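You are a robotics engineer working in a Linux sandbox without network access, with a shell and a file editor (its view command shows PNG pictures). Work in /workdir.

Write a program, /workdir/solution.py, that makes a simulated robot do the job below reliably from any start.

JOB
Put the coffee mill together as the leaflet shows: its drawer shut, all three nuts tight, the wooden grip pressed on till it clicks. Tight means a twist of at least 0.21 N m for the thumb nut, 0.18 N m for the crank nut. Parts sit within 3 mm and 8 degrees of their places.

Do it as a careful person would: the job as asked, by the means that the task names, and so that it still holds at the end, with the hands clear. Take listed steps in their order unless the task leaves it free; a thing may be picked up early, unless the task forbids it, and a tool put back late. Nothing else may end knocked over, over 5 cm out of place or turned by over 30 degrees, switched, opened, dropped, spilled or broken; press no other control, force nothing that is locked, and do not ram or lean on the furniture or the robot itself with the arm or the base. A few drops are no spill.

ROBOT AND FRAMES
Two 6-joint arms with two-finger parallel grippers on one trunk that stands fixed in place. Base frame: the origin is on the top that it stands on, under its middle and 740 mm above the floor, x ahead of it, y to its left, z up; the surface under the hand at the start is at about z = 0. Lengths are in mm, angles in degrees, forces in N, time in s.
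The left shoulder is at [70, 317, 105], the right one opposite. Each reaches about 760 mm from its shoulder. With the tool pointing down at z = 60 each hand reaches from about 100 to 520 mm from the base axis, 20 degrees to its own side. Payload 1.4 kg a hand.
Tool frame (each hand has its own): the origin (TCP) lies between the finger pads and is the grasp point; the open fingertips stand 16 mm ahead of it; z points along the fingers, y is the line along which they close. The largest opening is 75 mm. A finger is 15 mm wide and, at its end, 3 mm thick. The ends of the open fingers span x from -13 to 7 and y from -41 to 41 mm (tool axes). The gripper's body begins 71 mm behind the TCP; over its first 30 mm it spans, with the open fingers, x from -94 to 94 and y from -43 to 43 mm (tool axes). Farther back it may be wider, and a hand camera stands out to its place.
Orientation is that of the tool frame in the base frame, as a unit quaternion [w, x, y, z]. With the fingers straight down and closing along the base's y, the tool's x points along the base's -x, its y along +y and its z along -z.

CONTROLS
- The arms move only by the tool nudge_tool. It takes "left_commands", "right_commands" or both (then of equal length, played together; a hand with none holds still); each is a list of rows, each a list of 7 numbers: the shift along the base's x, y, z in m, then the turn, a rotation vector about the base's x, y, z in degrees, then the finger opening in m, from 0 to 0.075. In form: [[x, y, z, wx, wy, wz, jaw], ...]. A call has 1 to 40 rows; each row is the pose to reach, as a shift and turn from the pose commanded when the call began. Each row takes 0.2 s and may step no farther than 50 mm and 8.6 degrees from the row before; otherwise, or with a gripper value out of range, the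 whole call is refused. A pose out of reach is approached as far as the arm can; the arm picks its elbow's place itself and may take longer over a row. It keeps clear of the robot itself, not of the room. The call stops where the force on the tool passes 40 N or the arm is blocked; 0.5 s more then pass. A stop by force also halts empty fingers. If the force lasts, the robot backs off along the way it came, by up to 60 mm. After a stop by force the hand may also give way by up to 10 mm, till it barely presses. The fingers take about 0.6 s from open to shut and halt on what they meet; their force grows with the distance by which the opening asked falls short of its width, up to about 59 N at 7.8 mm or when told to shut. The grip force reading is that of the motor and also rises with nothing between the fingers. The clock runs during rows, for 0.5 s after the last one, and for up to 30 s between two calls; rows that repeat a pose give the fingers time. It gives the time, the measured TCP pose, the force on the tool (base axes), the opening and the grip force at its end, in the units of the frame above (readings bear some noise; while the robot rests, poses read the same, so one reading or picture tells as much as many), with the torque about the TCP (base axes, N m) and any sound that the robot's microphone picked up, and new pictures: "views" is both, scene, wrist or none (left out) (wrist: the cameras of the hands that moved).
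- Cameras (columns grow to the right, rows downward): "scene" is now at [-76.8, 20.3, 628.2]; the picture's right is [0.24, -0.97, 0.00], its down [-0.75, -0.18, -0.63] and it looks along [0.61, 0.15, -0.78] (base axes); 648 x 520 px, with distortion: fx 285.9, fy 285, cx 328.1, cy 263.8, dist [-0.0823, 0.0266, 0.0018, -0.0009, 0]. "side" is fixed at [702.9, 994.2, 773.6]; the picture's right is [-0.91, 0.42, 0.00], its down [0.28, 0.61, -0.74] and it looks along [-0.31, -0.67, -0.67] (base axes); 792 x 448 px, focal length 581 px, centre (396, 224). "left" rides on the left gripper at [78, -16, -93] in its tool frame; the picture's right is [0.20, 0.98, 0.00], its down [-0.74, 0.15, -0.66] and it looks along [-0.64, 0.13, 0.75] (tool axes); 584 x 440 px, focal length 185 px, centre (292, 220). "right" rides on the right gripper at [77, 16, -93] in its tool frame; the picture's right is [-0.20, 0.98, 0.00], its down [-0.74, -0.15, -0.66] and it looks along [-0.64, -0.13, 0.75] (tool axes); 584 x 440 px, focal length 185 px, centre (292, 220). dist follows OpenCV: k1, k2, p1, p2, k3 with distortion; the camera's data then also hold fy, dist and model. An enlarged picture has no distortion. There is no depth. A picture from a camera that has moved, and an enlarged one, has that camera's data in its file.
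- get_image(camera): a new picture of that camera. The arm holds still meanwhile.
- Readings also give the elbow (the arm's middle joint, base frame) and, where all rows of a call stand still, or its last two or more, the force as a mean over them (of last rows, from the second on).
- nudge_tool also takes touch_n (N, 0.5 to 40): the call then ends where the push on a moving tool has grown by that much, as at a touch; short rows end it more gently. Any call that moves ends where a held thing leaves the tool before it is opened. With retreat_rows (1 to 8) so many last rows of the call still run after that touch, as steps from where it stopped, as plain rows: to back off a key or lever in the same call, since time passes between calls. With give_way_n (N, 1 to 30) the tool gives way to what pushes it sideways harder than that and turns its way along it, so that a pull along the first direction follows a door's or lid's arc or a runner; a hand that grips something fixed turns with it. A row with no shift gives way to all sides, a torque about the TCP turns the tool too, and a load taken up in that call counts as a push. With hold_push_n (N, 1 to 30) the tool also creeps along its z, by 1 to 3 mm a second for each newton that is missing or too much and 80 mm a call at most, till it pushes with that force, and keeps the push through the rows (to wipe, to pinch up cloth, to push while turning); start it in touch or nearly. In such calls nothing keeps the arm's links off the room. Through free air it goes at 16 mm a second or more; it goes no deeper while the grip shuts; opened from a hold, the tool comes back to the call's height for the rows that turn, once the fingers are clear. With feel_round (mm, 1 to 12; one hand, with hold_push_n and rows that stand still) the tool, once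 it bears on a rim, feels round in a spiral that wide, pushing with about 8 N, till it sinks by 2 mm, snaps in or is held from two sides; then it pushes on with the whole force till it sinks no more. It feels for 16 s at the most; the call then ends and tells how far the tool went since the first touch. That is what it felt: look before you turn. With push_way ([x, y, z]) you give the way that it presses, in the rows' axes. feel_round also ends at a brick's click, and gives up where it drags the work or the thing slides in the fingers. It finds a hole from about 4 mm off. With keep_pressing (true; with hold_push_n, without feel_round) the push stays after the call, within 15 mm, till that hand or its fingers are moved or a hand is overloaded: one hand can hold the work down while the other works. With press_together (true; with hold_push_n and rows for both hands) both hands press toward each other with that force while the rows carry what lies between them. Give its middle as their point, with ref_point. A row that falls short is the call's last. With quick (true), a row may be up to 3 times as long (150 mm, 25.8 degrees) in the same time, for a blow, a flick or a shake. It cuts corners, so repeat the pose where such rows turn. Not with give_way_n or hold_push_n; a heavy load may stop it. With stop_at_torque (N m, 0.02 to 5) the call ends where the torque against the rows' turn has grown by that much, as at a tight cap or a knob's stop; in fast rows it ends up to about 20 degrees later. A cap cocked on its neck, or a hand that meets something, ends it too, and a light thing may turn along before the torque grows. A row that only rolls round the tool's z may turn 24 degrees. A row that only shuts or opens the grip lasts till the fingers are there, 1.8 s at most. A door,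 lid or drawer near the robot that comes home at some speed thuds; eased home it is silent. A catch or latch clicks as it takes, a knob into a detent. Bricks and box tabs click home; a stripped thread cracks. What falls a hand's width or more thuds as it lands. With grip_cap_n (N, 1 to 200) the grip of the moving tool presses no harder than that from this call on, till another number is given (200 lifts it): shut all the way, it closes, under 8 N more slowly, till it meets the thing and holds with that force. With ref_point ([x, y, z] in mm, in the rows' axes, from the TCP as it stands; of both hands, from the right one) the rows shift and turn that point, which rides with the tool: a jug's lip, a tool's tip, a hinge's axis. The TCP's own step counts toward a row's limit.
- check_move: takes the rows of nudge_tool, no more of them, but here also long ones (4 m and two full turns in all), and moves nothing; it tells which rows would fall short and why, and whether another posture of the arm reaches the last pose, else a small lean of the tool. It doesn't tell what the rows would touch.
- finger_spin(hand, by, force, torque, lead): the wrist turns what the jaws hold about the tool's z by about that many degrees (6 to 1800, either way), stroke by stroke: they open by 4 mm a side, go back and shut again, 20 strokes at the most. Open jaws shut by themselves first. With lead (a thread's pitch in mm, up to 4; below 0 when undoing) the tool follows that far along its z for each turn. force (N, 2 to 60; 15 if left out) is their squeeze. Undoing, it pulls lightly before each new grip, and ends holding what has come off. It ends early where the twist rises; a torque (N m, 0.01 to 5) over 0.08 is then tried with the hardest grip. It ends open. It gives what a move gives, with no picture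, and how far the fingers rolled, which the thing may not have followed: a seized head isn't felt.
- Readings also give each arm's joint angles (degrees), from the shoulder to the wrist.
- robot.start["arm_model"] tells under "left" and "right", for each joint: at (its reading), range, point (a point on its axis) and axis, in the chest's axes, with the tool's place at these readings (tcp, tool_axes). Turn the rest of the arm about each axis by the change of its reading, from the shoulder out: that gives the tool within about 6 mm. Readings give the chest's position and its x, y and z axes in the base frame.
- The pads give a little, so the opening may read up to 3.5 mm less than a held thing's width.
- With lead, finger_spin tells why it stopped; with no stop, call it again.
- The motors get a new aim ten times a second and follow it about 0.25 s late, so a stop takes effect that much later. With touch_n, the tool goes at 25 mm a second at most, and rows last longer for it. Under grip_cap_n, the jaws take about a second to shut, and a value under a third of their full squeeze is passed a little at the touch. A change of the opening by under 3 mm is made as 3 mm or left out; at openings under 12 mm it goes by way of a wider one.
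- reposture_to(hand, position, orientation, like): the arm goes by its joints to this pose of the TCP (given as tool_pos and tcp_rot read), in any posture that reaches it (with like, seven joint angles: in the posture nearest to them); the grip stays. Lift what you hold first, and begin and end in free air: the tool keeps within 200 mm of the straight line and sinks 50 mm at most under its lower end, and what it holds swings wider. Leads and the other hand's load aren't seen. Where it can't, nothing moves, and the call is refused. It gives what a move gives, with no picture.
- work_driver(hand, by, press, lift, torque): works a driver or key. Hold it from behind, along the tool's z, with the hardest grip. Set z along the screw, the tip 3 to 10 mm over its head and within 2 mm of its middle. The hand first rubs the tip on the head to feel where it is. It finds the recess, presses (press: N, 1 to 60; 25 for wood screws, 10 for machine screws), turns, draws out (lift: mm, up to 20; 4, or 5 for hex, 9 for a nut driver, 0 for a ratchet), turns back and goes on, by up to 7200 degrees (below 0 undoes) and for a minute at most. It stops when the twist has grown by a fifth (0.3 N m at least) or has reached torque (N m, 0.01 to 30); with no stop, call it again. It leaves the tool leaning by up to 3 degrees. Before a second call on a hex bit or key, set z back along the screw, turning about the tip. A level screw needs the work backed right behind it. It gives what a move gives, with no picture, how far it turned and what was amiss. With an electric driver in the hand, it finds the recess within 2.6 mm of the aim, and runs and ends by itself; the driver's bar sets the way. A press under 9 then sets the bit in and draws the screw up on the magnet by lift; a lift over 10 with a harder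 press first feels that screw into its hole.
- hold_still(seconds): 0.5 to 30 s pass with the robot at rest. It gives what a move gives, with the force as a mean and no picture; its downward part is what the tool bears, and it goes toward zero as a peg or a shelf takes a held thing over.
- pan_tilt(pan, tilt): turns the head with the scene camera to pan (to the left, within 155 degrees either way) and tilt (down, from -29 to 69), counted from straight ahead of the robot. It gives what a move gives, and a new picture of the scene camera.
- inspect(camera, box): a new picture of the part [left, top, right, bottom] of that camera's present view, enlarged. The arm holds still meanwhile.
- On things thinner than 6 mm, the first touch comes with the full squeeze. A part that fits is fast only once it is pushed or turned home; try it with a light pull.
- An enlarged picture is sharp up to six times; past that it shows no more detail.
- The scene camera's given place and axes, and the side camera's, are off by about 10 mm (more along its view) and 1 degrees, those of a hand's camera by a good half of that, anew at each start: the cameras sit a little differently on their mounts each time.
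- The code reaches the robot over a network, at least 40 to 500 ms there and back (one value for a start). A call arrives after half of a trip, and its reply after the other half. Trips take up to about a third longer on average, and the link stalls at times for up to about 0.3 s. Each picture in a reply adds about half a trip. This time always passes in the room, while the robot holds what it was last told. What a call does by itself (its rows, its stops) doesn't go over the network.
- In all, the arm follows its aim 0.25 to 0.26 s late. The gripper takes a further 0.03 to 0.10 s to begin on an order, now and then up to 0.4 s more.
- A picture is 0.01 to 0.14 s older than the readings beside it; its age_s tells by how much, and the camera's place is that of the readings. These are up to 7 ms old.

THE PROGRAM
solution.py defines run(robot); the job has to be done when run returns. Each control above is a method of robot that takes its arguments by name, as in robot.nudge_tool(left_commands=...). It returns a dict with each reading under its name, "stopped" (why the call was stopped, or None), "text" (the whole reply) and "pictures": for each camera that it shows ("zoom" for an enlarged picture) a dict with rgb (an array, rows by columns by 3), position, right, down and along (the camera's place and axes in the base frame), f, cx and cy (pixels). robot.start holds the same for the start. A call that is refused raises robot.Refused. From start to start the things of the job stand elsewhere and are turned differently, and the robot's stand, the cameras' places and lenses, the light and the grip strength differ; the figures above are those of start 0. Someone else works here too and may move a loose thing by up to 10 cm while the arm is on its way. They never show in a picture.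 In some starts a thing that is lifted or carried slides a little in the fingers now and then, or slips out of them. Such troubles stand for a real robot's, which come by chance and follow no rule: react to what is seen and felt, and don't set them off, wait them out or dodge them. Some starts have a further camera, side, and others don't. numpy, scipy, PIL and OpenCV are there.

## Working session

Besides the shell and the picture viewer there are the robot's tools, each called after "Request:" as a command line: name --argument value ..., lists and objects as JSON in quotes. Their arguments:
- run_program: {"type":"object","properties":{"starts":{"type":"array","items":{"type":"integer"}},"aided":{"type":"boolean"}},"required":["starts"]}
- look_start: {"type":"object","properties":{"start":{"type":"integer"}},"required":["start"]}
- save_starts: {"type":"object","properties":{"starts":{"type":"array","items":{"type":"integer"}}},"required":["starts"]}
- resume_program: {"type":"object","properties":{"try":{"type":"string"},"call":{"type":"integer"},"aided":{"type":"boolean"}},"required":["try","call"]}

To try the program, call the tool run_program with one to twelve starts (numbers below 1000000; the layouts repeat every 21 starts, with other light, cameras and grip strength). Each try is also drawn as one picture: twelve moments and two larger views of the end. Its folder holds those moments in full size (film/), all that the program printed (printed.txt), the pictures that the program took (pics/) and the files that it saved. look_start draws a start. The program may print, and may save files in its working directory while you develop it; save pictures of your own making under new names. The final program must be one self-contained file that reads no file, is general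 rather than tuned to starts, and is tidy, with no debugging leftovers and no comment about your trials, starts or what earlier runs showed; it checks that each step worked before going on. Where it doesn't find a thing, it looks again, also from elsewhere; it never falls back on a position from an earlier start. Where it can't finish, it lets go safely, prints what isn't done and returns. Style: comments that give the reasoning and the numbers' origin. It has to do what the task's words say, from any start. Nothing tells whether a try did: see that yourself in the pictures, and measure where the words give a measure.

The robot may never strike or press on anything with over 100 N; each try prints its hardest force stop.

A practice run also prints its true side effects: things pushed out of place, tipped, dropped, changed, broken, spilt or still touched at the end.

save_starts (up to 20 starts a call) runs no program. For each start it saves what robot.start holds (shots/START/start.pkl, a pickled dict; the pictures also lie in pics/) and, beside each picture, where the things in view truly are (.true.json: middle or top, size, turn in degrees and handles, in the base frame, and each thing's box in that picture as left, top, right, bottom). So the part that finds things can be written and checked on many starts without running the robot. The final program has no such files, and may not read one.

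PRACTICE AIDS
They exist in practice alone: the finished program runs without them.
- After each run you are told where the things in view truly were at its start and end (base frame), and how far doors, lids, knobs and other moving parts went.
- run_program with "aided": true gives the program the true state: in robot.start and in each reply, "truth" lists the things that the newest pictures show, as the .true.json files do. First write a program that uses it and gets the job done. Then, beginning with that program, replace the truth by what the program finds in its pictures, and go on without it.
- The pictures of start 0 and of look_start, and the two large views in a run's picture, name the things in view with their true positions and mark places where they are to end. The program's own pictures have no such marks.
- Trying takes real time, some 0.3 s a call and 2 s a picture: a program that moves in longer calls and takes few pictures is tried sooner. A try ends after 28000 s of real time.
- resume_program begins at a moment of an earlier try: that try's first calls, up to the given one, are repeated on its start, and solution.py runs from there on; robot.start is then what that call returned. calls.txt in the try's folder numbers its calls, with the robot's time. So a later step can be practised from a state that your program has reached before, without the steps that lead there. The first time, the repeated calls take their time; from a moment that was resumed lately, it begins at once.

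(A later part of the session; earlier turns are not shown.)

```bash
cd /workdir && cat src/f_room.py src/g_rig.py
```

```text
# --------------------------------------------------------------------------------------
# Keeping clear. The arm is a heap of balls (x, y, z, radius); everything else is blocks.
# --------------------------------------------------------------------------------------

def finger_balls():
    balls = []
    for z in (13.9, 10, 5, 0, -6, -13, -21, -30, -40, -50):
        front, back, thick = (np.interp(z, FINGER[:, 0], FINGER[:, k]) for k in (2, 3, 5))
        radius = thick / 2
        count = int((front - back) / max(5, 1.5 * radius)) + 1
        balls += [(x, radius, z, radius) for x in np.linspace(back + 0.7 * radius, front - 0.7 * radius, count)]
    return np.array(balls + [(x, 16, -60, 12) for x in np.linspace(-84, -4, 6)])


FINGER_BALLS = finger_balls()
FINGERS = slice(12, 12 + 2 * len(FINGER_BALLS))         # where they are among a whole arm's balls
# The rack housing and the motor behind it, each with 3 mm to spare.
BODY_BALLS = np.array([(x, y, -74, 15) for x in np.linspace(-79, -9, 5) for y in np.linspace(-34, 34, 5)]
                      + [(-44, 0, z, 34) for z in (-100, -125, -150)] + [(-76, 0, -105, 20)])
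# What is always there: the head's pole, and the arms' columns and foot plates.
POLE = [post(45, 0, 70), post(28, 70, 700)]
FOOT = [post(52, 0, 150), slab(-39, 39, -102, 102, 0, 11)]
FIXTURES = [lathe([(52, 0), (52, 20), (28, 70)], "black", False, 12), lathe([(26, z) for z in range(0, 560, 60)], "black", False, 12).at(pose(R=ry(-16)))] + [
    mesh.at(flat(*ARM_FOOT[side][:2])) for side in SIDES
    for mesh in (cuboid(-37, 37, -101, 101, 0, 8, "black"), lathe([(56, 0), (56, 150)], "black", False, 12))]
SPHERE = np.array([unit(v) for v in itertools.product((-1, 0, 1), repeat=3) if any(v)])


def hand_balls(gap, camera):
    one = FINGER_BALLS + (0, gap / 2, 0, 0)
    stalk = [(*(vec(-16, 0, -110) * (1 - share) + camera * share), 8) for share in np.linspace(0.1, 0.85, 7)]
    return np.vstack([one, one * (1, -1, 1, 1), BODY_BALLS, stalk, [(*(camera + (5, 0, -6)), 19)]])


def link_balls(side, q):
    """Balls of the upper arm, forearm and wrist, with 8 mm to spare; and the tool's pose."""
    shoulder, elbow, wrist, cross, T = arm_points(side, q)
    knee = elbow + rz(q[0]) @ ry(q[1] + q[2]) @ vec(FOREARM[0], 0, 55)
    steps = np.linspace(0, 1, 5)[:, None]
    centres = np.vstack([shoulder + (0.2 + 0.8 * steps) * (elbow - shoulder), knee + steps * (wrist - knee), (wrist + cross) / 2, cross])
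    return np.c_[centres, [50] * 5 + [42] * 5 + [45, 45]], T


def placed_blocks(blocks, T):
    """Blocks in the base frame: x, y, cosine, sine, half length, half width, rounding, bottom, top."""
    blocks = np.asarray(blocks, float)
    centres = apply(T, np.c_[blocks[:, :2], np.zeros(len(blocks))])
    return np.c_[centres[:, :2], np.tile(T[:2, 0], (len(blocks), 1)), blocks[:, 2:5], blocks[:, 5:] + T[2, 3]]


def gaps_to(blocks, balls):
    """The distance from each ball (rows) to each block (columns); below 0 they overlap."""
    dx, dy = balls[:, :1] - blocks[:, 0], balls[:, 1:2] - blocks[:, 1]
    u = np.abs(dx * blocks[:, 2] + dy * blocks[:, 3]) - blocks[:, 4]
    v = np.abs(dy * blocks[:, 2] - dx * blocks[:, 3]) - blocks[:, 5]
    aside = np.hypot(np.maximum(u, 0), np.maximum(v, 0)) + np.minimum(np.maximum(u, v), 0) - blocks[:, 6]
    above = np.maximum(blocks[:, 7] - balls[:, 2:3], balls[:, 2:3] - blocks[:, 8])
    return np.hypot(np.maximum(aside, 0), np.maximum(above, 0)) + np.minimum(np.maximum(aside, above), 0) - balls[:, 3:]


def blocks_near(blocks, balls):
    reach = blocks[:, 4:7].sum(1, keepdims=True) + 60
    return ((blocks[:, :2] + reach > balls[:, :2].min(0)) & (blocks[:, :2] - reach < balls[:, :2].max(0))).all(1)


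def least_gap(balls, others):
    return float((np.linalg.norm(balls[:, None, :3] - others[:, :3], axis=2) - balls[:, 3:] - others[:, 3]).min())


def balls_of(kind):
    """Balls that fill a part's blocks, for when it is carried."""
    balls = []
    for x, y, a, b, rounding, low, high in kind.blocks:
        half = vec(a + rounding, b + rounding, (high - low) / 2)
        radius = min(half.min(), 12)
        grid = [np.linspace(-h + radius, h - radius, math.ceil((h - radius) / max(radius, 6)) + 1) for h in half]
        for u, v, w in itertools.product(*grid):
            out = math.hypot(u, v) / max(rounding - radius, 1e-6) if a == b == 0 else 0
            balls.append((x + u / max(out, 1), y + v / max(out, 1), (low + high) / 2 + w, radius))
    return np.array(balls)


class Room:
    """What one arm has to keep clear of, and paths through it."""

    def __init__(self, side, camera, blocks, other_arm, limits=()):
        self.side, self.camera, self.other_arm = side, camera, other_arm
        own, other = (placed_blocks(FOOT, flat(*ARM_FOOT[name][:2])) for name in (side, SIDES[side == "left"]))
        self.column, self.solids = own[:1], np.vstack([placed_blocks(POLE, np.eye(4)), own[1:], other, *blocks])
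        self.limits = list(limits)          # the wall and the like, which only the arm's far half can reach
        self._hands = {}

    def balls(self, q, gap, load=None):
        """The arm at these true joint angles; `load` is balls in the tool frame."""
        if gap not in self._hands:
            self._hands[gap] = hand_balls(gap, self.camera)
        hand = self._hands[gap] if load is None else np.vstack([self._hands[gap], load])
        links, T = link_balls(self.side, q)
        return np.vstack([links, np.c_[apply(T, hand[:, :3]), hand[:, 3]]])

    def gaps(self, q, balls):
        """The clearance of each ball."""
        links, hand = balls[:FINGERS.start], balls[FINGERS.start:]
        gaps = balls[:, 2] - balls[:, 3]
        # With the wrist over its own column, the controller no longer knows which way to swing.
        own = min(gaps_to(self.column, hand).min() - 3, least_gap(hand[-40:], links[:4]),
                  ((links[[9, 11], :2] - ARM_FOOT[self.side][:2]) @ along(q[0])[:2]).min() - 50)
        # The controller itself keeps the arm off the robot, so a third of the margin does there.
        gaps[0] = min(gaps[0], 3 * own, *(gaps_to(limit, balls[5:]).min() for limit in self.limits))
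        if self.other_arm is not None:
            gaps[0] = min(gaps[0], least_gap(balls[::2], self.other_arm) - 15)
        near = blocks_near(self.solids, balls)
        return np.minimum(gaps, gaps_to(self.solids[near], balls).min(1)) if near.any() else gaps

    def at_joints(self, q, gap, load=None):
        return float(self.gaps(q, self.balls(q, gap, load)).min())

    def at(self, T, gap, load=None):
        """The clearance at a tool pose; -99 if it is out of reach."""
        q = solve_arm(self.side, T)
        return -99.0 if q is None or (q < JOINT_LOW).any() or (q > JOINT_HIGH).any() else self.at_joints(q, gap, load)

    def free_run(self, a, b, gap, load, margin):
        """Whether the straight run between two sets of joint angles keeps the margin."""
        # The most that any point of the arm moves, in mm for each degree of each joint.
        travel = float(np.abs(b - a) @ vec(11, 11, 8, 5, 3.5, 2.2))
        done = 0.0
        while done < travel:
            clear = self.at_joints(a + (b - a) * done / travel, gap, load)
            if clear < margin:
                return False
            done += max(6.0, min(clear, 60) - margin / 2)
        return True

    def path(self, a, b, gap, load=None, margin=18):
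        """Joint angles to pass through from a to b, or None. Grows a tree from each end."""
        # The ends may lie close to things, so each first rises to where the margin holds.
        ends = [self.way_out(q, gap, load, margin) for q in (a, b)]
        margin = min(margin, *(self.at_joints(end[-1], gap, load) - 1 for end in ends))
        if margin < 2:
            return None

        def free(p, q):
            return self.free_run(p, q, gap, load, margin)

        dice = np.random.default_rng(0)
        trees = [[[end[-1]]] for end in ends]
        way = [ends[0][-1], ends[1][-1]] if free(ends[0][-1], ends[1][-1]) else None
        for attempt in range(600):
            if way:
                break
            # Halfway and higher is tried first; later the guesses stray ever farther.
            guess = a + (b - a) * dice.uniform(-0.1, 1.1, 6) + dice.normal(0, min(8 + attempt, 40), 6) - vec(0, 20, 5, 15, 0, 0) * dice.uniform(0, 1.5)
            guess = np.clip(guess, JOINT_LOW, JOINT_HIGH)
            if self.at_joints(guess, gap, load) < margin:
                continue
            grown = []
            for tree in trees:
                branch = min(tree, key=lambda branch: norm(branch[-1] - guess))
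                if free(branch[-1], guess):
                    tree.append(branch + [guess])
                    grown.append(tree[-1])
            if len(grown) == 2:
                way = grown[0] + grown[1][-2::-1]
        if way is None:
            return None
        short = [way[0]]
        while len(way) > 1:
            way = way[next(k for k in range(len(way) - 1, 0, -1) if k == 1 or free(way[0], way[k])):]
            short.append(way[0])
        return ends[0][:-1] + short + ends[1][-2::-1]

    def way_out(self, q, gap, load, margin):
        """Short steps from q, each to more clearance, till the margin holds."""
        way, clear = [q], self.at_joints(q, gap, load)
        while clear < margin + 2 and len(way) < 12:
            T = forward(self.side, way[-1])
            inward = unit((ARM_FOOT[self.side] - T[:3, 3]) * (1, 1, 0))
            steps = [shifted(T, 8 * unit(d)) for d in (Z, -T[:3, 2], Z + inward, inward, Z - inward, Z + T[:3, 1], Z - T[:3, 1])]
            gained, best = max(((self.at(step, gap, load), step) for step in steps), key=lambda pair: pair[0])
            if gained < clear + 0.3:
                break
            way.append(solve_arm(self.side, best))
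            clear = gained
        return way


# --------------------------------------------------------------------------------------
# The robot. Callers give and get true poses; the calibration turns them into readings.
# --------------------------------------------------------------------------------------

class Trouble(Exception):
    """A step didn't work as planned."""


class Arm:
    def __init__(self, side, rig):
        self.side, self.rig = side, rig
        self.q = self.read = self.aim = None                   # read joints and pose, commanded pose
        self.gap = self.twist = None                           # read opening, and torque about the vertical
        self.jaw = 75.0                                        # commanded opening
        self.held = self.hold = self.grasp = None              # the thing, its pose in the tool frame, how it was taken

    def take(self, reply):
        w, *xyz = reply[self.side + "_tcp_rot"]
        R = Rotation.from_quat([*xyz, w]).as_matrix()
        by_joints = forward(self.side, joints_from_reading(self.side, reply[self.side + "_joint angles"]))
        # Both readings of the orientation are rounded, so their mean is better than either.
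        self.read = pose(reply[self.side + "_tool_pos"], between(pose(R=R), by_joints, 0.5)[:3, :3])
        q = solve_arm(self.side, self.read)
        self.q = joints_from_reading(self.side, reply[self.side + "_joint angles"]) if q is None else q
        self.gap, self.twist = reply[self.side + "_finger_gap"], reply[self.side + "_torque"][2]
        if self.aim is None:
            self.aim = self.read

    @property
    def T(self):
        return self.rig.bearings.tool(self.side, self.q)

    @property
    def other(self):
        return self.rig.arms[SIDES[self.side == "left"]]

    @property
    def true_q(self):
        return self.q + self.rig.bearings.bend(self.side, self.q)

    @property
    def aimed(self):
        """The true pose that the present command stands for."""
        q = solve_arm(self.side, self.aim)
        return self.rig.bearings.tool(self.side, self.q if q is None else q)

    def command_for(self, T):
        q = solve_arm(self.side, T)
        if q is None:
            raise Trouble("a pose is out of reach")
        return forward(self.side, self.rig.bearings.reading_for(self.side, q))

    def play(self, aims, jaws=None, pressing=False, **options):
        """Send commanded poses as rows, with an opening for each."""
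        jaws = np.broadcast_to(self.jaw if jaws is None else jaws, len(aims))
        for first in range(0, len(aims), 40):
            part = list(zip(aims[first:first + 40], jaws[first:first + 40]))
            rows = [[float(v) for v in (*(A[:3, 3] - self.aim[:3, 3]) / 1000, *rotvec(A @ inv(self.aim)), np.clip(jaw, 0, 75) / 1000)]
                    for A, jaw in part]
            try:
                reply = self.rig.take(self.rig.robot.nudge_tool(**{self.side + "_commands": rows}, **options))
            except self.rig.robot.Refused as refusal:
                raise Trouble(f"a move was refused: {refusal}") from refusal
            self.aim, self.jaw = part[-1][0], float(part[-1][1])
            distance, angle = apart(self.aim, self.read)
            if reply["stopped"] or "out of reach" in reply["text"] and (distance > 70 or angle > 20 or not pressing and distance > 15):
                self.aim = self.read
                raise Trouble(reply["stopped"] or "the arm couldn't follow")
        return reply

    def glide(self, aims, pace=1.0, jaw=None, rest=0):
        """Run through commanded poses, easing in and out. At pace 1 a row is 40 mm or 7.5 degrees."""
        aims = [self.aim] + list(aims)
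        marks = np.cumsum([0] + [max(d / 40, a / 7.5, 1e-6) for d, a in map(apart, aims, aims[1:])]) / pace
        rows = []
        for start, end in itertools.pairwise(np.linspace(0, marks[-1], math.ceil(marks[-1] / 33) + 1)):
            count = math.ceil(end - start + min(2.0, 1.5 * (end - start)))
            speeds = np.minimum(1, np.minimum(np.arange(count) + 1, count - np.arange(count)) / 3)
            for mark in start + (end - start) * np.cumsum(speeds) / speeds.sum():
                k = min(max(np.searchsorted(marks, mark), 1), len(aims) - 1)
                rows.append(between(aims[k - 1], aims[k], (mark - marks[k - 1]) / (marks[k] - marks[k - 1])))
        return self.play(rows + rows[-1:] * rest, jaw)

    def line(self, *poses, speed=100, jaw=None, rest=0):
        """Straight lines through true poses, at up to `speed` mm/s."""
        return self.glide([self.command_for(T) for T in poses], speed / 200, jaw, rest)

    def follow(self, path, pace=1.0, jaw=None, rest=0):
        """Along a path of true joint angles."""
        dense = [a + (b - a) * share for a, b in itertools.pairwise(path)
                 for share in np.linspace(0, 1, math.ceil(np.abs(b - a).max() / 4) + 2)[1:]]
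        return self.glide([forward(self.side, self.rig.bearings.reading_for(self.side, q)) for q in dense], pace, jaw, rest)

    def trim(self, share=1.0):
        """Rows are relative, so a load's droop is made good by counting from where the hand is."""
        self.aim = between(self.aim, self.read, share)

    def grip(self, jaw, **options):
        return self.play([self.aim] * 2, jaw, **options)


class Rig:
    def __init__(self, robot):
        self.robot = robot
        self.arms = {side: Arm(side, self) for side in SIDES}
        self.take(robot.start)
        self.lenses = dict(robot.start["pictures"])
        self.bearings = Bearings({side: inv(self.arms[side].read) @ camera_pose(self.lenses[side]) for side in SIDES})

    def take(self, reply):
        for arm in self.arms.values():
            if arm.side + "_tool_pos" in reply:
                arm.take(reply)
        return reply

    def turn_head(self, pan, tilt):
        reply = self.take(self.robot.pan_tilt(pan=float(pan), tilt=float(np.clip(tilt, -29, 69))))
        self.lenses["scene"] = reply["pictures"]["scene"]

    def given(self, name):
        return camera_pose(self.lenses["scene"]) if name == "scene" else self.arms[name].q.copy()

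    def box_around(self, name, points):
        """The box of that camera's picture that holds these points, of the picture's own shape."""
        lens = self.lenses[name]
        size = vec(*lens["rgb"].shape[1::-1])
        if points is None:
            return [0, 0, *size]
        local = apply(inv(self.bearings.camera(name, self.given(name))), points)
        rays = np.clip(local[:, :2] / np.maximum(local[:, 2:], 10), -1.7, 1.7)
        k1, k2 = lens.get("dist", (0, 0))[:2]
        squares = (rays ** 2).sum(1, keepdims=True)
        at = rays * (1 + k1 * squares + k2 * squares ** 2) * lens["f"] + (lens["cx"], lens["cy"])
        low, high = np.clip(at.min(0), 0, size), np.clip(at.max(0), 0, size)
        half = size / 2 * np.clip(((high - low) / size).max(), 1 / 6, 1)      # sharp up to six times
        middle = np.clip((low + high) / 2, half, size - half)
        return [*(middle - half), *(middle + half)]

    def look(self, name, points=None, around=0.0):
        """A picture, enlarged to show these points with `around` mm to spare."""
        if points is not None:
            points = np.atleast_2d(points)
            points = (points[::len(points) // 200 + 1, None] + around * np.vstack([np.eye(3), -np.eye(3)])).reshape(-1, 3)
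        box = [float(v) for v in self.box_around(name, points)]
        picture = self.robot.inspect(camera=name, box=box)["pictures"]["zoom"]
        given = camera_pose(picture) if name == "scene" else self.given(name)
        view = View(picture, self.bearings.camera(name, given))
        view.name, view.given = name, given
        if name != "scene":
            view.hiders = [finger_mesh(self.arms[name].gap).at(inv(self.bearings.mount(name)))]
        return view

    def renew(self, view):
        """Bring a view's camera pose up to date with the calibration."""
        view.camera = self.bearings.camera(view.name, view.given)
        return view
```

```bash
cd /workdir && cat src/h_bench.py src/j_grasps.py
```

```text
# --------------------------------------------------------------------------------------
# The bench: where the things are, and looking at them with the hand cameras.
# --------------------------------------------------------------------------------------

class Thing:
    """A part. It lies loose on the table, is held by an arm, or sits in the case."""

    def __init__(self, kind, T, bench):
        self.kind, self.bench, self.lying = kind, bench, T
        self.seat = self.holder = None          # its pose in the case's frame; the arm that holds it
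        self.doubt = 5.0                        # how far off its place on the table may be

    def placed(self, x=None):
        """Its pose under a state of the calibration."""
        bearings = self.bench.bearings
        if self.holder:
            return bearings.tool(self.holder.side, self.holder.q, x) @ self.holder.hold
        if self.kind is CASE:
            return bearings.case(x)
        return self.lying if self.seat is None else bearings.case(x) @ self.seat

    T = property(placed)

    @property
    def middle(self):
        return apply(self.T, self.kind.middle)

    @property
    def loose(self):
        """Whether it may be picked up and put aside."""
        return self.seat is None and not self.holder and not self.in_block and self.kind not in (CASE, BLOCK, LEAFLET)

    @property
    def in_block(self):
        return self.kind is SPINDLE and self.seat is None and not self.holder and tilt_of(self.lying) < 20

    def blocks(self):
        if tilt_of(self.T) < 20:
            return placed_blocks(self.kind.blocks, flat(*self.T[:2, 3], yaw_of(self.T), self.T[2, 3]))
        # Tipped over, it takes up the box that holds it.
        frame = flat(*self.middle[:2], heading(self.T[:3, 2]))
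        points = apply(inv(frame) @ self.T, self.kind.mesh.points)
        return placed_blocks([slab(*np.c_[points.min(0), points.max(0)].ravel())], frame)


def levelled(kind, T, rough):
    """A fitted pose, turned about its middle till it lies as the rough one does."""
    about = apply(rough, kind.middle)
    if tilt_of(rough) > 60:
        turn = heading(T[:3, 2]) - heading(rough[:3, 2])
    else:
        turn = yaw_of(T) - yaw_of(rough) if kind.period else 0
    return shifted(turned(rough, turn * Z, about), apply(T, kind.middle) - about)


def on_the_table(view, kind, T, rough):
    """A fitted pose, levelled and moved along the line of sight till it is as low as the rough one."""
    eye, middle = view.camera[:3, 3], apply(T, kind.middle)
    return shifted(levelled(kind, T, rough), (middle - eye) * (apply(rough, kind.middle) - middle)[2] / (middle - eye)[2])


class Bench(Rig):
    def __init__(self, robot):
        super().__init__(robot)
        self.things = []
        self.table_tints = {name: table_tint(View(picture)) for name, picture in self.lenses.items()}
        self.front_evidence = 0.0           # how much better the case has fitted than its mirror image

    def surroundings(self):
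        """Blocks to keep out of, besides the things."""
        return []

    def the(self, kind):
        return next(thing for thing in self.things if thing.kind is kind)

    def arm_balls(self, side, q, gap):
        """A whole arm, more coarsely."""
        links, T = link_balls(side, q)
        hand = hand_balls(gap, self.bearings.mount(side)[:3, 3])[::-3]
        return np.vstack([links, np.c_[apply(T, hand[:, :3]), hand[:, 3] + 5]])

    def room(self, arm, skip=(), extra=()):
        other = arm.other
        blocks = [thing.blocks() for thing in self.things if thing not in skip and thing is not arm.held]
        return Room(arm.side, self.bearings.mount(arm.side)[:3, 3], blocks + list(extra),
                    self.arm_balls(other.side, other.true_q, other.gap), self.surroundings())

    def travel(self, arm, T, jaw=None, pace=1.0):
        """Go to a pose by a path that keeps clear of everything."""
        load = None
        if arm.held:
            load = balls_of(arm.held.kind)
            load[:, :3] = apply(arm.hold, load[:, :3])
        goal = solve_arm(arm.side, T)
        path = None if goal is None else self.room(arm).path(arm.true_q, goal, arm.gap if jaw is None else max(arm.gap, jaw), load)
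        if path is None:
            raise Trouble("there is no free path")
        arm.follow(path, pace, jaw, rest=1)

    def others_than(self, *things, near=None):
        """The meshes that may hide something near a point."""
        return [(other.kind.mesh, other.T) for other in self.things
                if other not in things and norm((other.middle - near)[:2]) < 140 + other.kind.radius]

    def look(self, name, points=None, around=0.0):
        return self.blank_arms(super().look(name, points, around))

    def look_at(self, thing, name, around):
        return self.look(name, apply(thing.T, thing.kind.mesh.points), max(around, thing.kind.margin))

    def blank_arms(self, view):
        for side, arm in self.arms.items():
            links, T = link_balls(side, arm.true_q)
            hand = hand_balls(arm.gap, self.bearings.mount(side)[:3, 3])
            hand[:, :3] = apply(T, hand[:, :3])
            for balls in (links[:5], links[4:6], links[5:10]) + (() if side == view.name else (links[9:], hand[:-8], hand[-8:])):
                fill(view.blind, view, (balls[:, None, :3] + balls[:, 3:, None] * SPHERE).reshape(-1, 3), grow=4)
        return view

    def colours(self, view, without=()):
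        """A view's colours, with the robot and the known things covered."""
        colours = Colours(view, self.table_tints[view.name])
        for mesh in view.hiders:
            fill(colours.covered, view, apply(view.camera, mesh.points), mesh.faces, 1.5)
        for mesh in FIXTURES:
            fill(colours.covered, view, mesh.points, grow=5)
        for thing in self.things:
            if thing not in without:
                self.cover(colours, thing)
        return colours

    @staticmethod
    def cover(colours, thing):
        mesh = thing.kind.mesh
        if thing.kind is LEAFLET:
            fill(colours.covered, colours.view, apply(thing.T, np.vstack([mesh.points, [(-210, 195, 0), (210, 195, 0)]])), grow=8)
        else:
            fill(colours.covered, colours.view, apply(thing.T, mesh.points), mesh.faces, 3.5)

    def spare(self, name, thing):
        """Millimetres to leave around a thing so that it is surely in an enlarged picture."""
        doubt = self.bearings.doubt(Viewpoint(name, self.given(name), self.bearings), thing.placed, thing.middle)
        return 4 + 3 * math.sqrt(np.trace(doubt[:3, :3]) / 3)

    def sight_case(self, name, least=0.45):
        """Learn from a picture of the case. Gives the fit, or None."""
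        case = self.the(CASE)
        view = self.look_at(case, name, self.spare(name, case))
        others = self.others_than(case, near=case.middle)
        fit = self.bearings.learn(view, CASE.mesh, self.bearings.case, others, least=least)
        if fit and self.front_evidence < 0.5 and not any(thing.seat is not None for thing in self.things):
            # Only the plinth, the label and the drawer's opening tell its front from its back.
            both = [refine([view], CASE.mesh, fit.T @ flat(0, 0, turn), spread(0.5, 0.2), case.middle, others) for turn in (0, 180)]
            self.front_evidence += both[0].cover - both[1].cover
            if self.front_evidence < 0:
                self.bearings.x[Bearings.PLACE[2]] += 180
                self.front_evidence *= -1
        return fit

    def sight_fingers(self, arm):
        """Learn the camera's mount from a picture of the fingers."""
        tips = [(x, y * (arm.gap / 2 + 8), z) for x, z in ((0, 15), (0, -35), (-35, -30)) for y in (-1, 1)]
        view = self.look(arm.side, apply(arm.T, tips), 14)
        view.hiders = []
        return self.bearings.learn(view, finger_mesh(arm.gap), lambda x: self.bearings.tool(arm.side, view.given, x),
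                                   noise=spread(0.5, 0.3), least=0.6)

    def sight_loose(self, thing, name):
        """Fit a thing on the table about where it is thought to be. Gives the view and the fit, or None."""
        kind, T = thing.kind, thing.T
        view = self.look_at(thing, name, self.spare(name, thing) + 2.5 * thing.doubt)
        colours, others = self.colours(view, [thing]), self.others_than(thing, near=thing.middle)
        blurred = self.bearings.doubt(view, thing.placed, thing.middle)

        def guesses():
            yield T, blurred + spread((thing.doubt, thing.doubt, 0.3), (0.2, 0.2, 1.5 * thing.doubt))
            # Failing that, its colours show where to begin.
            stance = pose(-T[:3, 3] * (1, 1, 0)) @ T
            for blob in colours.blobs()[:4] if thing.loose else ():
                if colours.area(kind.paint, blob) > 0.2 * kind.paint_area:
                    for _, guess in colours.guess(kind, stance, blob)[:2]:
                        yield guess, blurred / 4 + spread((2, 2, 1), (0.2, 0.2, 6))

        for guess, prior in guesses():
            fit = locate(view, kind.mesh, guess, prior, apply(guess, kind.middle), others, tries=4, restarts=6)
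            # The spindle is too thin to show a colour.
            if fit.cover > 0.4 and fit.strain < 5 and (kind is SPINDLE or colours.agreement(kind.mesh, fit.T)[0][0] > 0.3):
                return view, fit
        return None

    def sight_seated(self, thing, name, shift, turn):
        """Fit a part that is on the mill, allowing it so much play. Gives the fit, or None."""
        kind = thing.kind
        view = self.look_at(thing, name, 8 + 2.5 * np.max(shift))
        pivot = thing.T[:3, 3]
        prior = self.bearings.doubt(view, thing.placed, pivot) + spread(shift, turn, self.bearings.case())
        fit = locate(view, kind.mesh, thing.T, prior, pivot, self.others_than(thing, near=thing.middle), tries=4, restarts=6)
        return fit if fit.cover > 0.4 and fit.count > 40 and fit.strain < 5 else None

    def sight_held(self, arm, slip=1.0, tilt=3.0):
        """Measure how the thing sits in the fingers. The pads fix its sideways place, but it
        may have slid on them or turned about the line on which they close."""
        thing = arm.held
        view = self.look_at(thing, arm.side, 4 + 4 * slip)
        prior = spread((0.15 * slip, 0.6, 1.5 * slip), (1.0, tilt * slip, 1.5), rz(heading(arm.T[:3, 1]) - 90))
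        fit = locate(view, thing.kind.mesh, thing.T, prior, apply(arm.T, (0, 0, 8)), self.others_than(thing, near=thing.middle),
                     tries=3, restarts=6)
        if fit.cover < 0.4:
            return None
        arm.hold = inv(arm.T) @ fit.T
        return fit

    def sight_tilt(self, arm):
        """A hand's own camera hardly tells whether a thin rod tilts toward it, so another one is asked."""
        thing, pivot, closing = arm.held, apply(arm.T, (0, 0, 8)), arm.T[:3, 1]
        for name in ("scene", arm.other.side):
            view = self.look_at(thing, name, 12)
            prior = self.bearings.doubt(view, thing.placed, pivot) + spread(1.0, (0.3, 3, 0.3), rz(heading(closing) - 90))
            fit = locate(view, thing.kind.mesh, thing.T, prior, pivot, self.others_than(thing, near=thing.middle), tries=4, restarts=4)
            if fit.cover > 0.5 and closing @ fit.covariance[3:, 3:] @ closing < 1:
                arm.hold = inv(arm.T) @ turned(thing.T, closing * (fit.step[3:] @ closing), pivot)
                self.sight_held(arm, tilt=0.3)
                return fit
        return None


# --------------------------------------------------------------------------------------
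# How each part can be gripped, and how it goes on.
# --------------------------------------------------------------------------------------

class Grasp:
    """The tool's pose in a part's frame, the width between the pads, and how much it is disliked."""

    def __init__(self, width, tool, cost=0.0, opening=None):
        self.width, self.tool, self.cost = width, tool, cost
        self.opening = min(75.0, width + 16) if opening is None else opening


def pinch(width, low, depth, lean, facing=0.0, point=(0, 0), cost=0.0):
    """The fingertips go down to `low`; the pads bear on `depth` mm above that, over `point`."""
    R = tool_rot(facing, lean)
    # The pad's middle line runs 19 degrees off the tool's z, and the tip is 11 mm wide.
    beyond = min(depth / 2 * math.tan(math.radians(lean - 19)), 10)
    tip = vec(*point, low + 5.5 * abs(math.sin(math.radians(lean)))) + beyond * along(facing)
    return Grasp(width, pose(tip - R @ FINGER_TIP, R), cost + max(-lean, 0) / 10 + max(lean - 45, 0) / 10)


def pinch_at(width, point, lean, facing=0.0, cost=0.0):
    """A point is taken in the middle of the pads, 7 mm from their tips."""
    R = tool_rot(facing, lean)
    return Grasp(width, pose(point - R @ (-2, 0, FINGER_TIP[2] - 7), R), cost)


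def clear_of(kind, grasps):
    """The grasps in which nothing but the pads touches the part."""
    blocks = placed_blocks(kind.blocks, np.eye(4))

    def clear(grasp, gap):
        balls = hand_balls(gap, vec(78, 0, -93))
        return gaps_to(blocks, np.c_[apply(grasp.tool, balls[:, :3]), balls[:, 3]]).min() > 0.3

    return [grasp for grasp in grasps if clear(grasp, grasp.width + 2) and clear(grasp, grasp.opening)]


# Above the spindle the arm needs a lean of 35 or more. Past 48 the camera meets the table,
# unless the fingertips stay higher. Much lean also reaches farthest; leaning back reaches nearest.
LEANS = (-33, -20, 0, 15, 28, 35, 41, 47)
ROUND = range(0, 360, 15)
GRASPS = {kind: [pinch(*numbers, lean) for lean in LEANS] for kind, numbers in (
    (WASHER, (19, 1.5, 6)), (CONE, (24, 1.5, 4)), (SLEEVE, (18, 8, 14)), (THUMB_NUT, (28.8, 5, 8)), (COVER, (58, 8.5, 7)),
    (GRIND_RING, (37, 2, 9)), (LOCK_RING, (26, 1.5, 6)), (CRANK_NUT, (27.4, 4, 10)), (BURR, (35.4, 10, 10)))}
GRASPS[COVER].append(pinch(58, 10, 4, 50, cost=2))
GRASPS[BURR].append(pinch(35.4, 13, 6, 51, cost=2))
GRASPS[SPINDLE] = [pinch(6, low, 25, lean, cost=abs(lean - 25) / 10) for low in (52, 72) for lean in (-10, 10, 25, 40, 55, 70)]
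GRASPS[HOPPER] = clear_of(HOPPER, [pinch(57, low, depth, lean, facing, cost=cost) for facing in range(0, 180, 15) for low, depth, leans, cost in (
    (25, 20, (15, 35, 45, 54), 0), (35, 20, (0, 45, 59), 1), (46, 9, (64,), 3)) for lean in leans])
GRASPS[CRANK] = clear_of(CRANK, [pinch(14, 1.5, 8, lean, facing, (32, 0)) for facing in (0, 180) for lean in LEANS]
                         + [pinch(23.8, 2.5, 10, lean, facing, cost=3) for facing in ROUND for lean in (0, 35, 46)]
                         + [pinch(8, 13, 12, lean, facing, (CRANK_THROW, 0), 9) for facing in ROUND for lean in (20, 50)])
# The grip lies on its side, so the lean on the mill is that on the table and 85 more.
GRASPS[GRIP] = ([pinch_at(24, (0, 0, 10), lean) for lean in (55, 65, 75, 85, 100, 115, 130)]
                + [pinch_at(24, (0, 0, 10), -lean, 180) for lean in (50, 65, 80, 95, 115)])
# The drawer goes in held across its box or, less firmly, by its front.
GRASPS[DRAWER] = clear_of(DRAWER, [pinch(55, 18, 15, lean, facing, (0, y), y / 10) for lean in (-20, 0, 20, 35, 45, 52)
                                   for facing in (90, 270) for y in (14, 24, 34, 46)]
                          + [pinch(7.8, 37, 6, lean, facing, (0, -3.8), 6) for lean in (-15, 0, 15, 30, 45, 57) for facing in (0, 180)])
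# Grasps that only serve to put a part elsewhere: the drawer by whichever end is in reach, the grip by its ends.
SHIFTS = {DRAWER: clear_of(DRAWER, [pinch(55, 24, 10, lean, facing, (0, y), 7) for lean in (45, 55) for facing in (90, 270) for y in (60, 82)]
                           + [pinch(width, low, 7, lean, facing + turn, point, 12) for lean in (45, 55) for turn in (0, 180) for width, low, facing, point in (
                               (7.8, 34, 0, (-22, -3.8)), (7.8, 34, 0, (22, -3.8)), (3.4, 26, 0, (0, 94.3)), (18.5, 19, 90, (0, -24)))]),
          GRIP: [Grasp(38, inv(GRIP.stances[0]) @ pinch(38, 7, 12, lean, facing, (19, 0)).tool, 8, 50) for lean in LEANS for facing in (90, 270)]}
# It is shut by the knob: pinched, or else pushed with the side of the shut fingers.
DRAWER_SHUTS = (clear_of(DRAWER, [pinch(18.5, 19, 8, lean, facing, (0, -24)) for lean in (-25, -12, 0, 15, 40, 52) for facing in (90, 270)])
                + [Grasp(0, pinch(0, 17, 10, lean, facing, (0, -33.5)).tool, 6, 0) for lean in (-15, 0, 20, 35, 48) for facing in (0, 180)])
# The case can't be lifted. It is slid, pinched between the burr's recess and the top's edge.
CASE_GRASPS = ([pinch(41.2, 82.5, 6, lean, facing, (0, y)) for lean in (0, 15, 30, 42) for facing in (0, 180) for y in (-39.2, 39.2)]
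               + [pinch(60, 82.5, 6, lean, facing, (x, 0), 4) for lean in (0, 15, 30) for facing in (90, 270) for x in (-48, 48)])
# In the crank's frame: holding its pin, turning it by the grip, and squeezing the grip on against its underside.
PIN_GRASPS = [pinch_at(8, (CRANK_THROW, 0, 23), lean, facing) for lean in (50, 70, 90) for facing in ROUND]
KNOB_GRASPS = [pinch_at(27, (CRANK_THROW, 0, 34), lean, facing) for lean in (50, 70, 90) for facing in ROUND]
SQUEEZES = [Grasp(48, pose((CRANK_THROW, 0, 26), tool_rot(facing, 90) @ rz(roll)) @ pose((3, 0, -3)), opening=75) for facing in ROUND for roll in (-90, 90)]
# Holes by which a thing out of reach can be raked in: their middles and radii.
HOOKS = {kind: [((0, 0, kind.height), 4.8)] for kind in (WASHER, THUMB_NUT, COVER, GRIND_RING, LOCK_RING)}
HOOKS.update({BURR: [((0, 0, BURR.height), 13.9)], CRANK: [((0, 0, 13.6), 4)], HOPPER: [((x, 0, 5.2), 4.9) for x in (-STUD_OUT, STUD_OUT)]})


def likes(kind, T=None):
    """The turns about its own axis that leave a part as it was; none count while it lies on its side."""
    lying = T is not None and 45 < tilt_of(T) < 135
    return [pose(R=rz(turn)) for turn in ([0] if lying else range(0, 360, kind.period or 15))]


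def backed_off(T, distance):
    """The pose from which the tool comes in: between straight above and straight behind."""
    return shifted(T, distance * unit(2 * Z - T[:3, 2]))


class Fitting:
    """How a part goes on; all heights are those of its bottom. It ends at `seat`, may catch at the
    `gates` unless it is within `capture` mm, and is let go at `release`. Where its turn matters,
    a miss is also answered with the `twists`."""

    def __init__(self, seat, gates, capture, release=None, twists=(0,), hover=None):
        self.seat, self.gates, self.capture, self.twists = seat, gates, capture, twists
        self.release = seat if release is None else release
        self.hover = gates[0] + 12 if hover is None else hover


SPINDLE_TOP, SQUARE_END = SPINDLE_FOOT + SPINDLE_LENGTH, SPINDLE_FOOT + SQUARE_TOP
DRAWER_SEAT = pose((0, -54.9, 14))
# The first three rings slide the last of their way, since the hand can't follow them down the spindle.
FITTINGS = {BURR: Fitting(HEX_FLOOR, [CASE_TOP], 1.3, twists=(0, 0, 3, -3)),
            SPINDLE: Fitting(SPINDLE_FOOT, [HEX_FLOOR], 1.3, hover=114),
            WASHER: Fitting(85, [SPINDLE_TOP, SQUARE_END], 3, 140),
            CONE: Fitting(93, [SPINDLE_TOP, SQUARE_END], 3, 140),
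            SLEEVE: Fitting(115, [SPINDLE_TOP, SQUARE_END], 3, 135),
            HOPPER: Fitting(CASE_TOP, [STUD_TOP], 1.6, twists=(0, 0, 1.5, -1.5), hover=SPINDLE_TOP + 8),
            THUMB_NUT: Fitting(94.6, [STUD_TOP], 1.5, 102.3),
            COVER: Fitting(142, [SPINDLE_TOP, SQUARE_END, 147.3], 2.5),
            GRIND_RING: Fitting(158, [SPINDLE_TOP, SQUARE_END], 3, 159.5),
            LOCK_RING: Fitting(170, [SPINDLE_TOP, SQUARE_END], 3, 171.5),
            CRANK: Fitting(178, [SPINDLE_TOP, SQUARE_END], 1.2, twists=(0, 0, 14, -14, 30, -30)),
            CRANK_NUT: Fitting(191.4, [SPINDLE_TOP], 1.5, 198),
            GRIP: Fitting(188, [206], 1.4, 194)}


def seat_of(kind, crank=0.0, stud=0.0):
    """A part's place in the case's frame, when the crank points that way."""
    if kind is DRAWER:
        return DRAWER_SEAT
    T = flat(stud, 0, crank if kind in (CRANK, GRIP) else 0, FITTINGS[kind].seat)
    return T @ pose((CRANK_THROW, 0, 0)) if kind is GRIP else T


def mill_blocks(C, before, crank=0.0):
    """The case at C with the parts that go on before this one. The thumb nuts hide beside the hopper."""
    kinds = itertools.takewhile(lambda kind: kind is not before, [DRAWER, *FITTINGS])
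    return [placed_blocks(CASE.blocks, C)] + [placed_blocks(kind.blocks, C @ seat_of(kind, crank)) for kind in kinds if kind is not THUMB_NUT]
```

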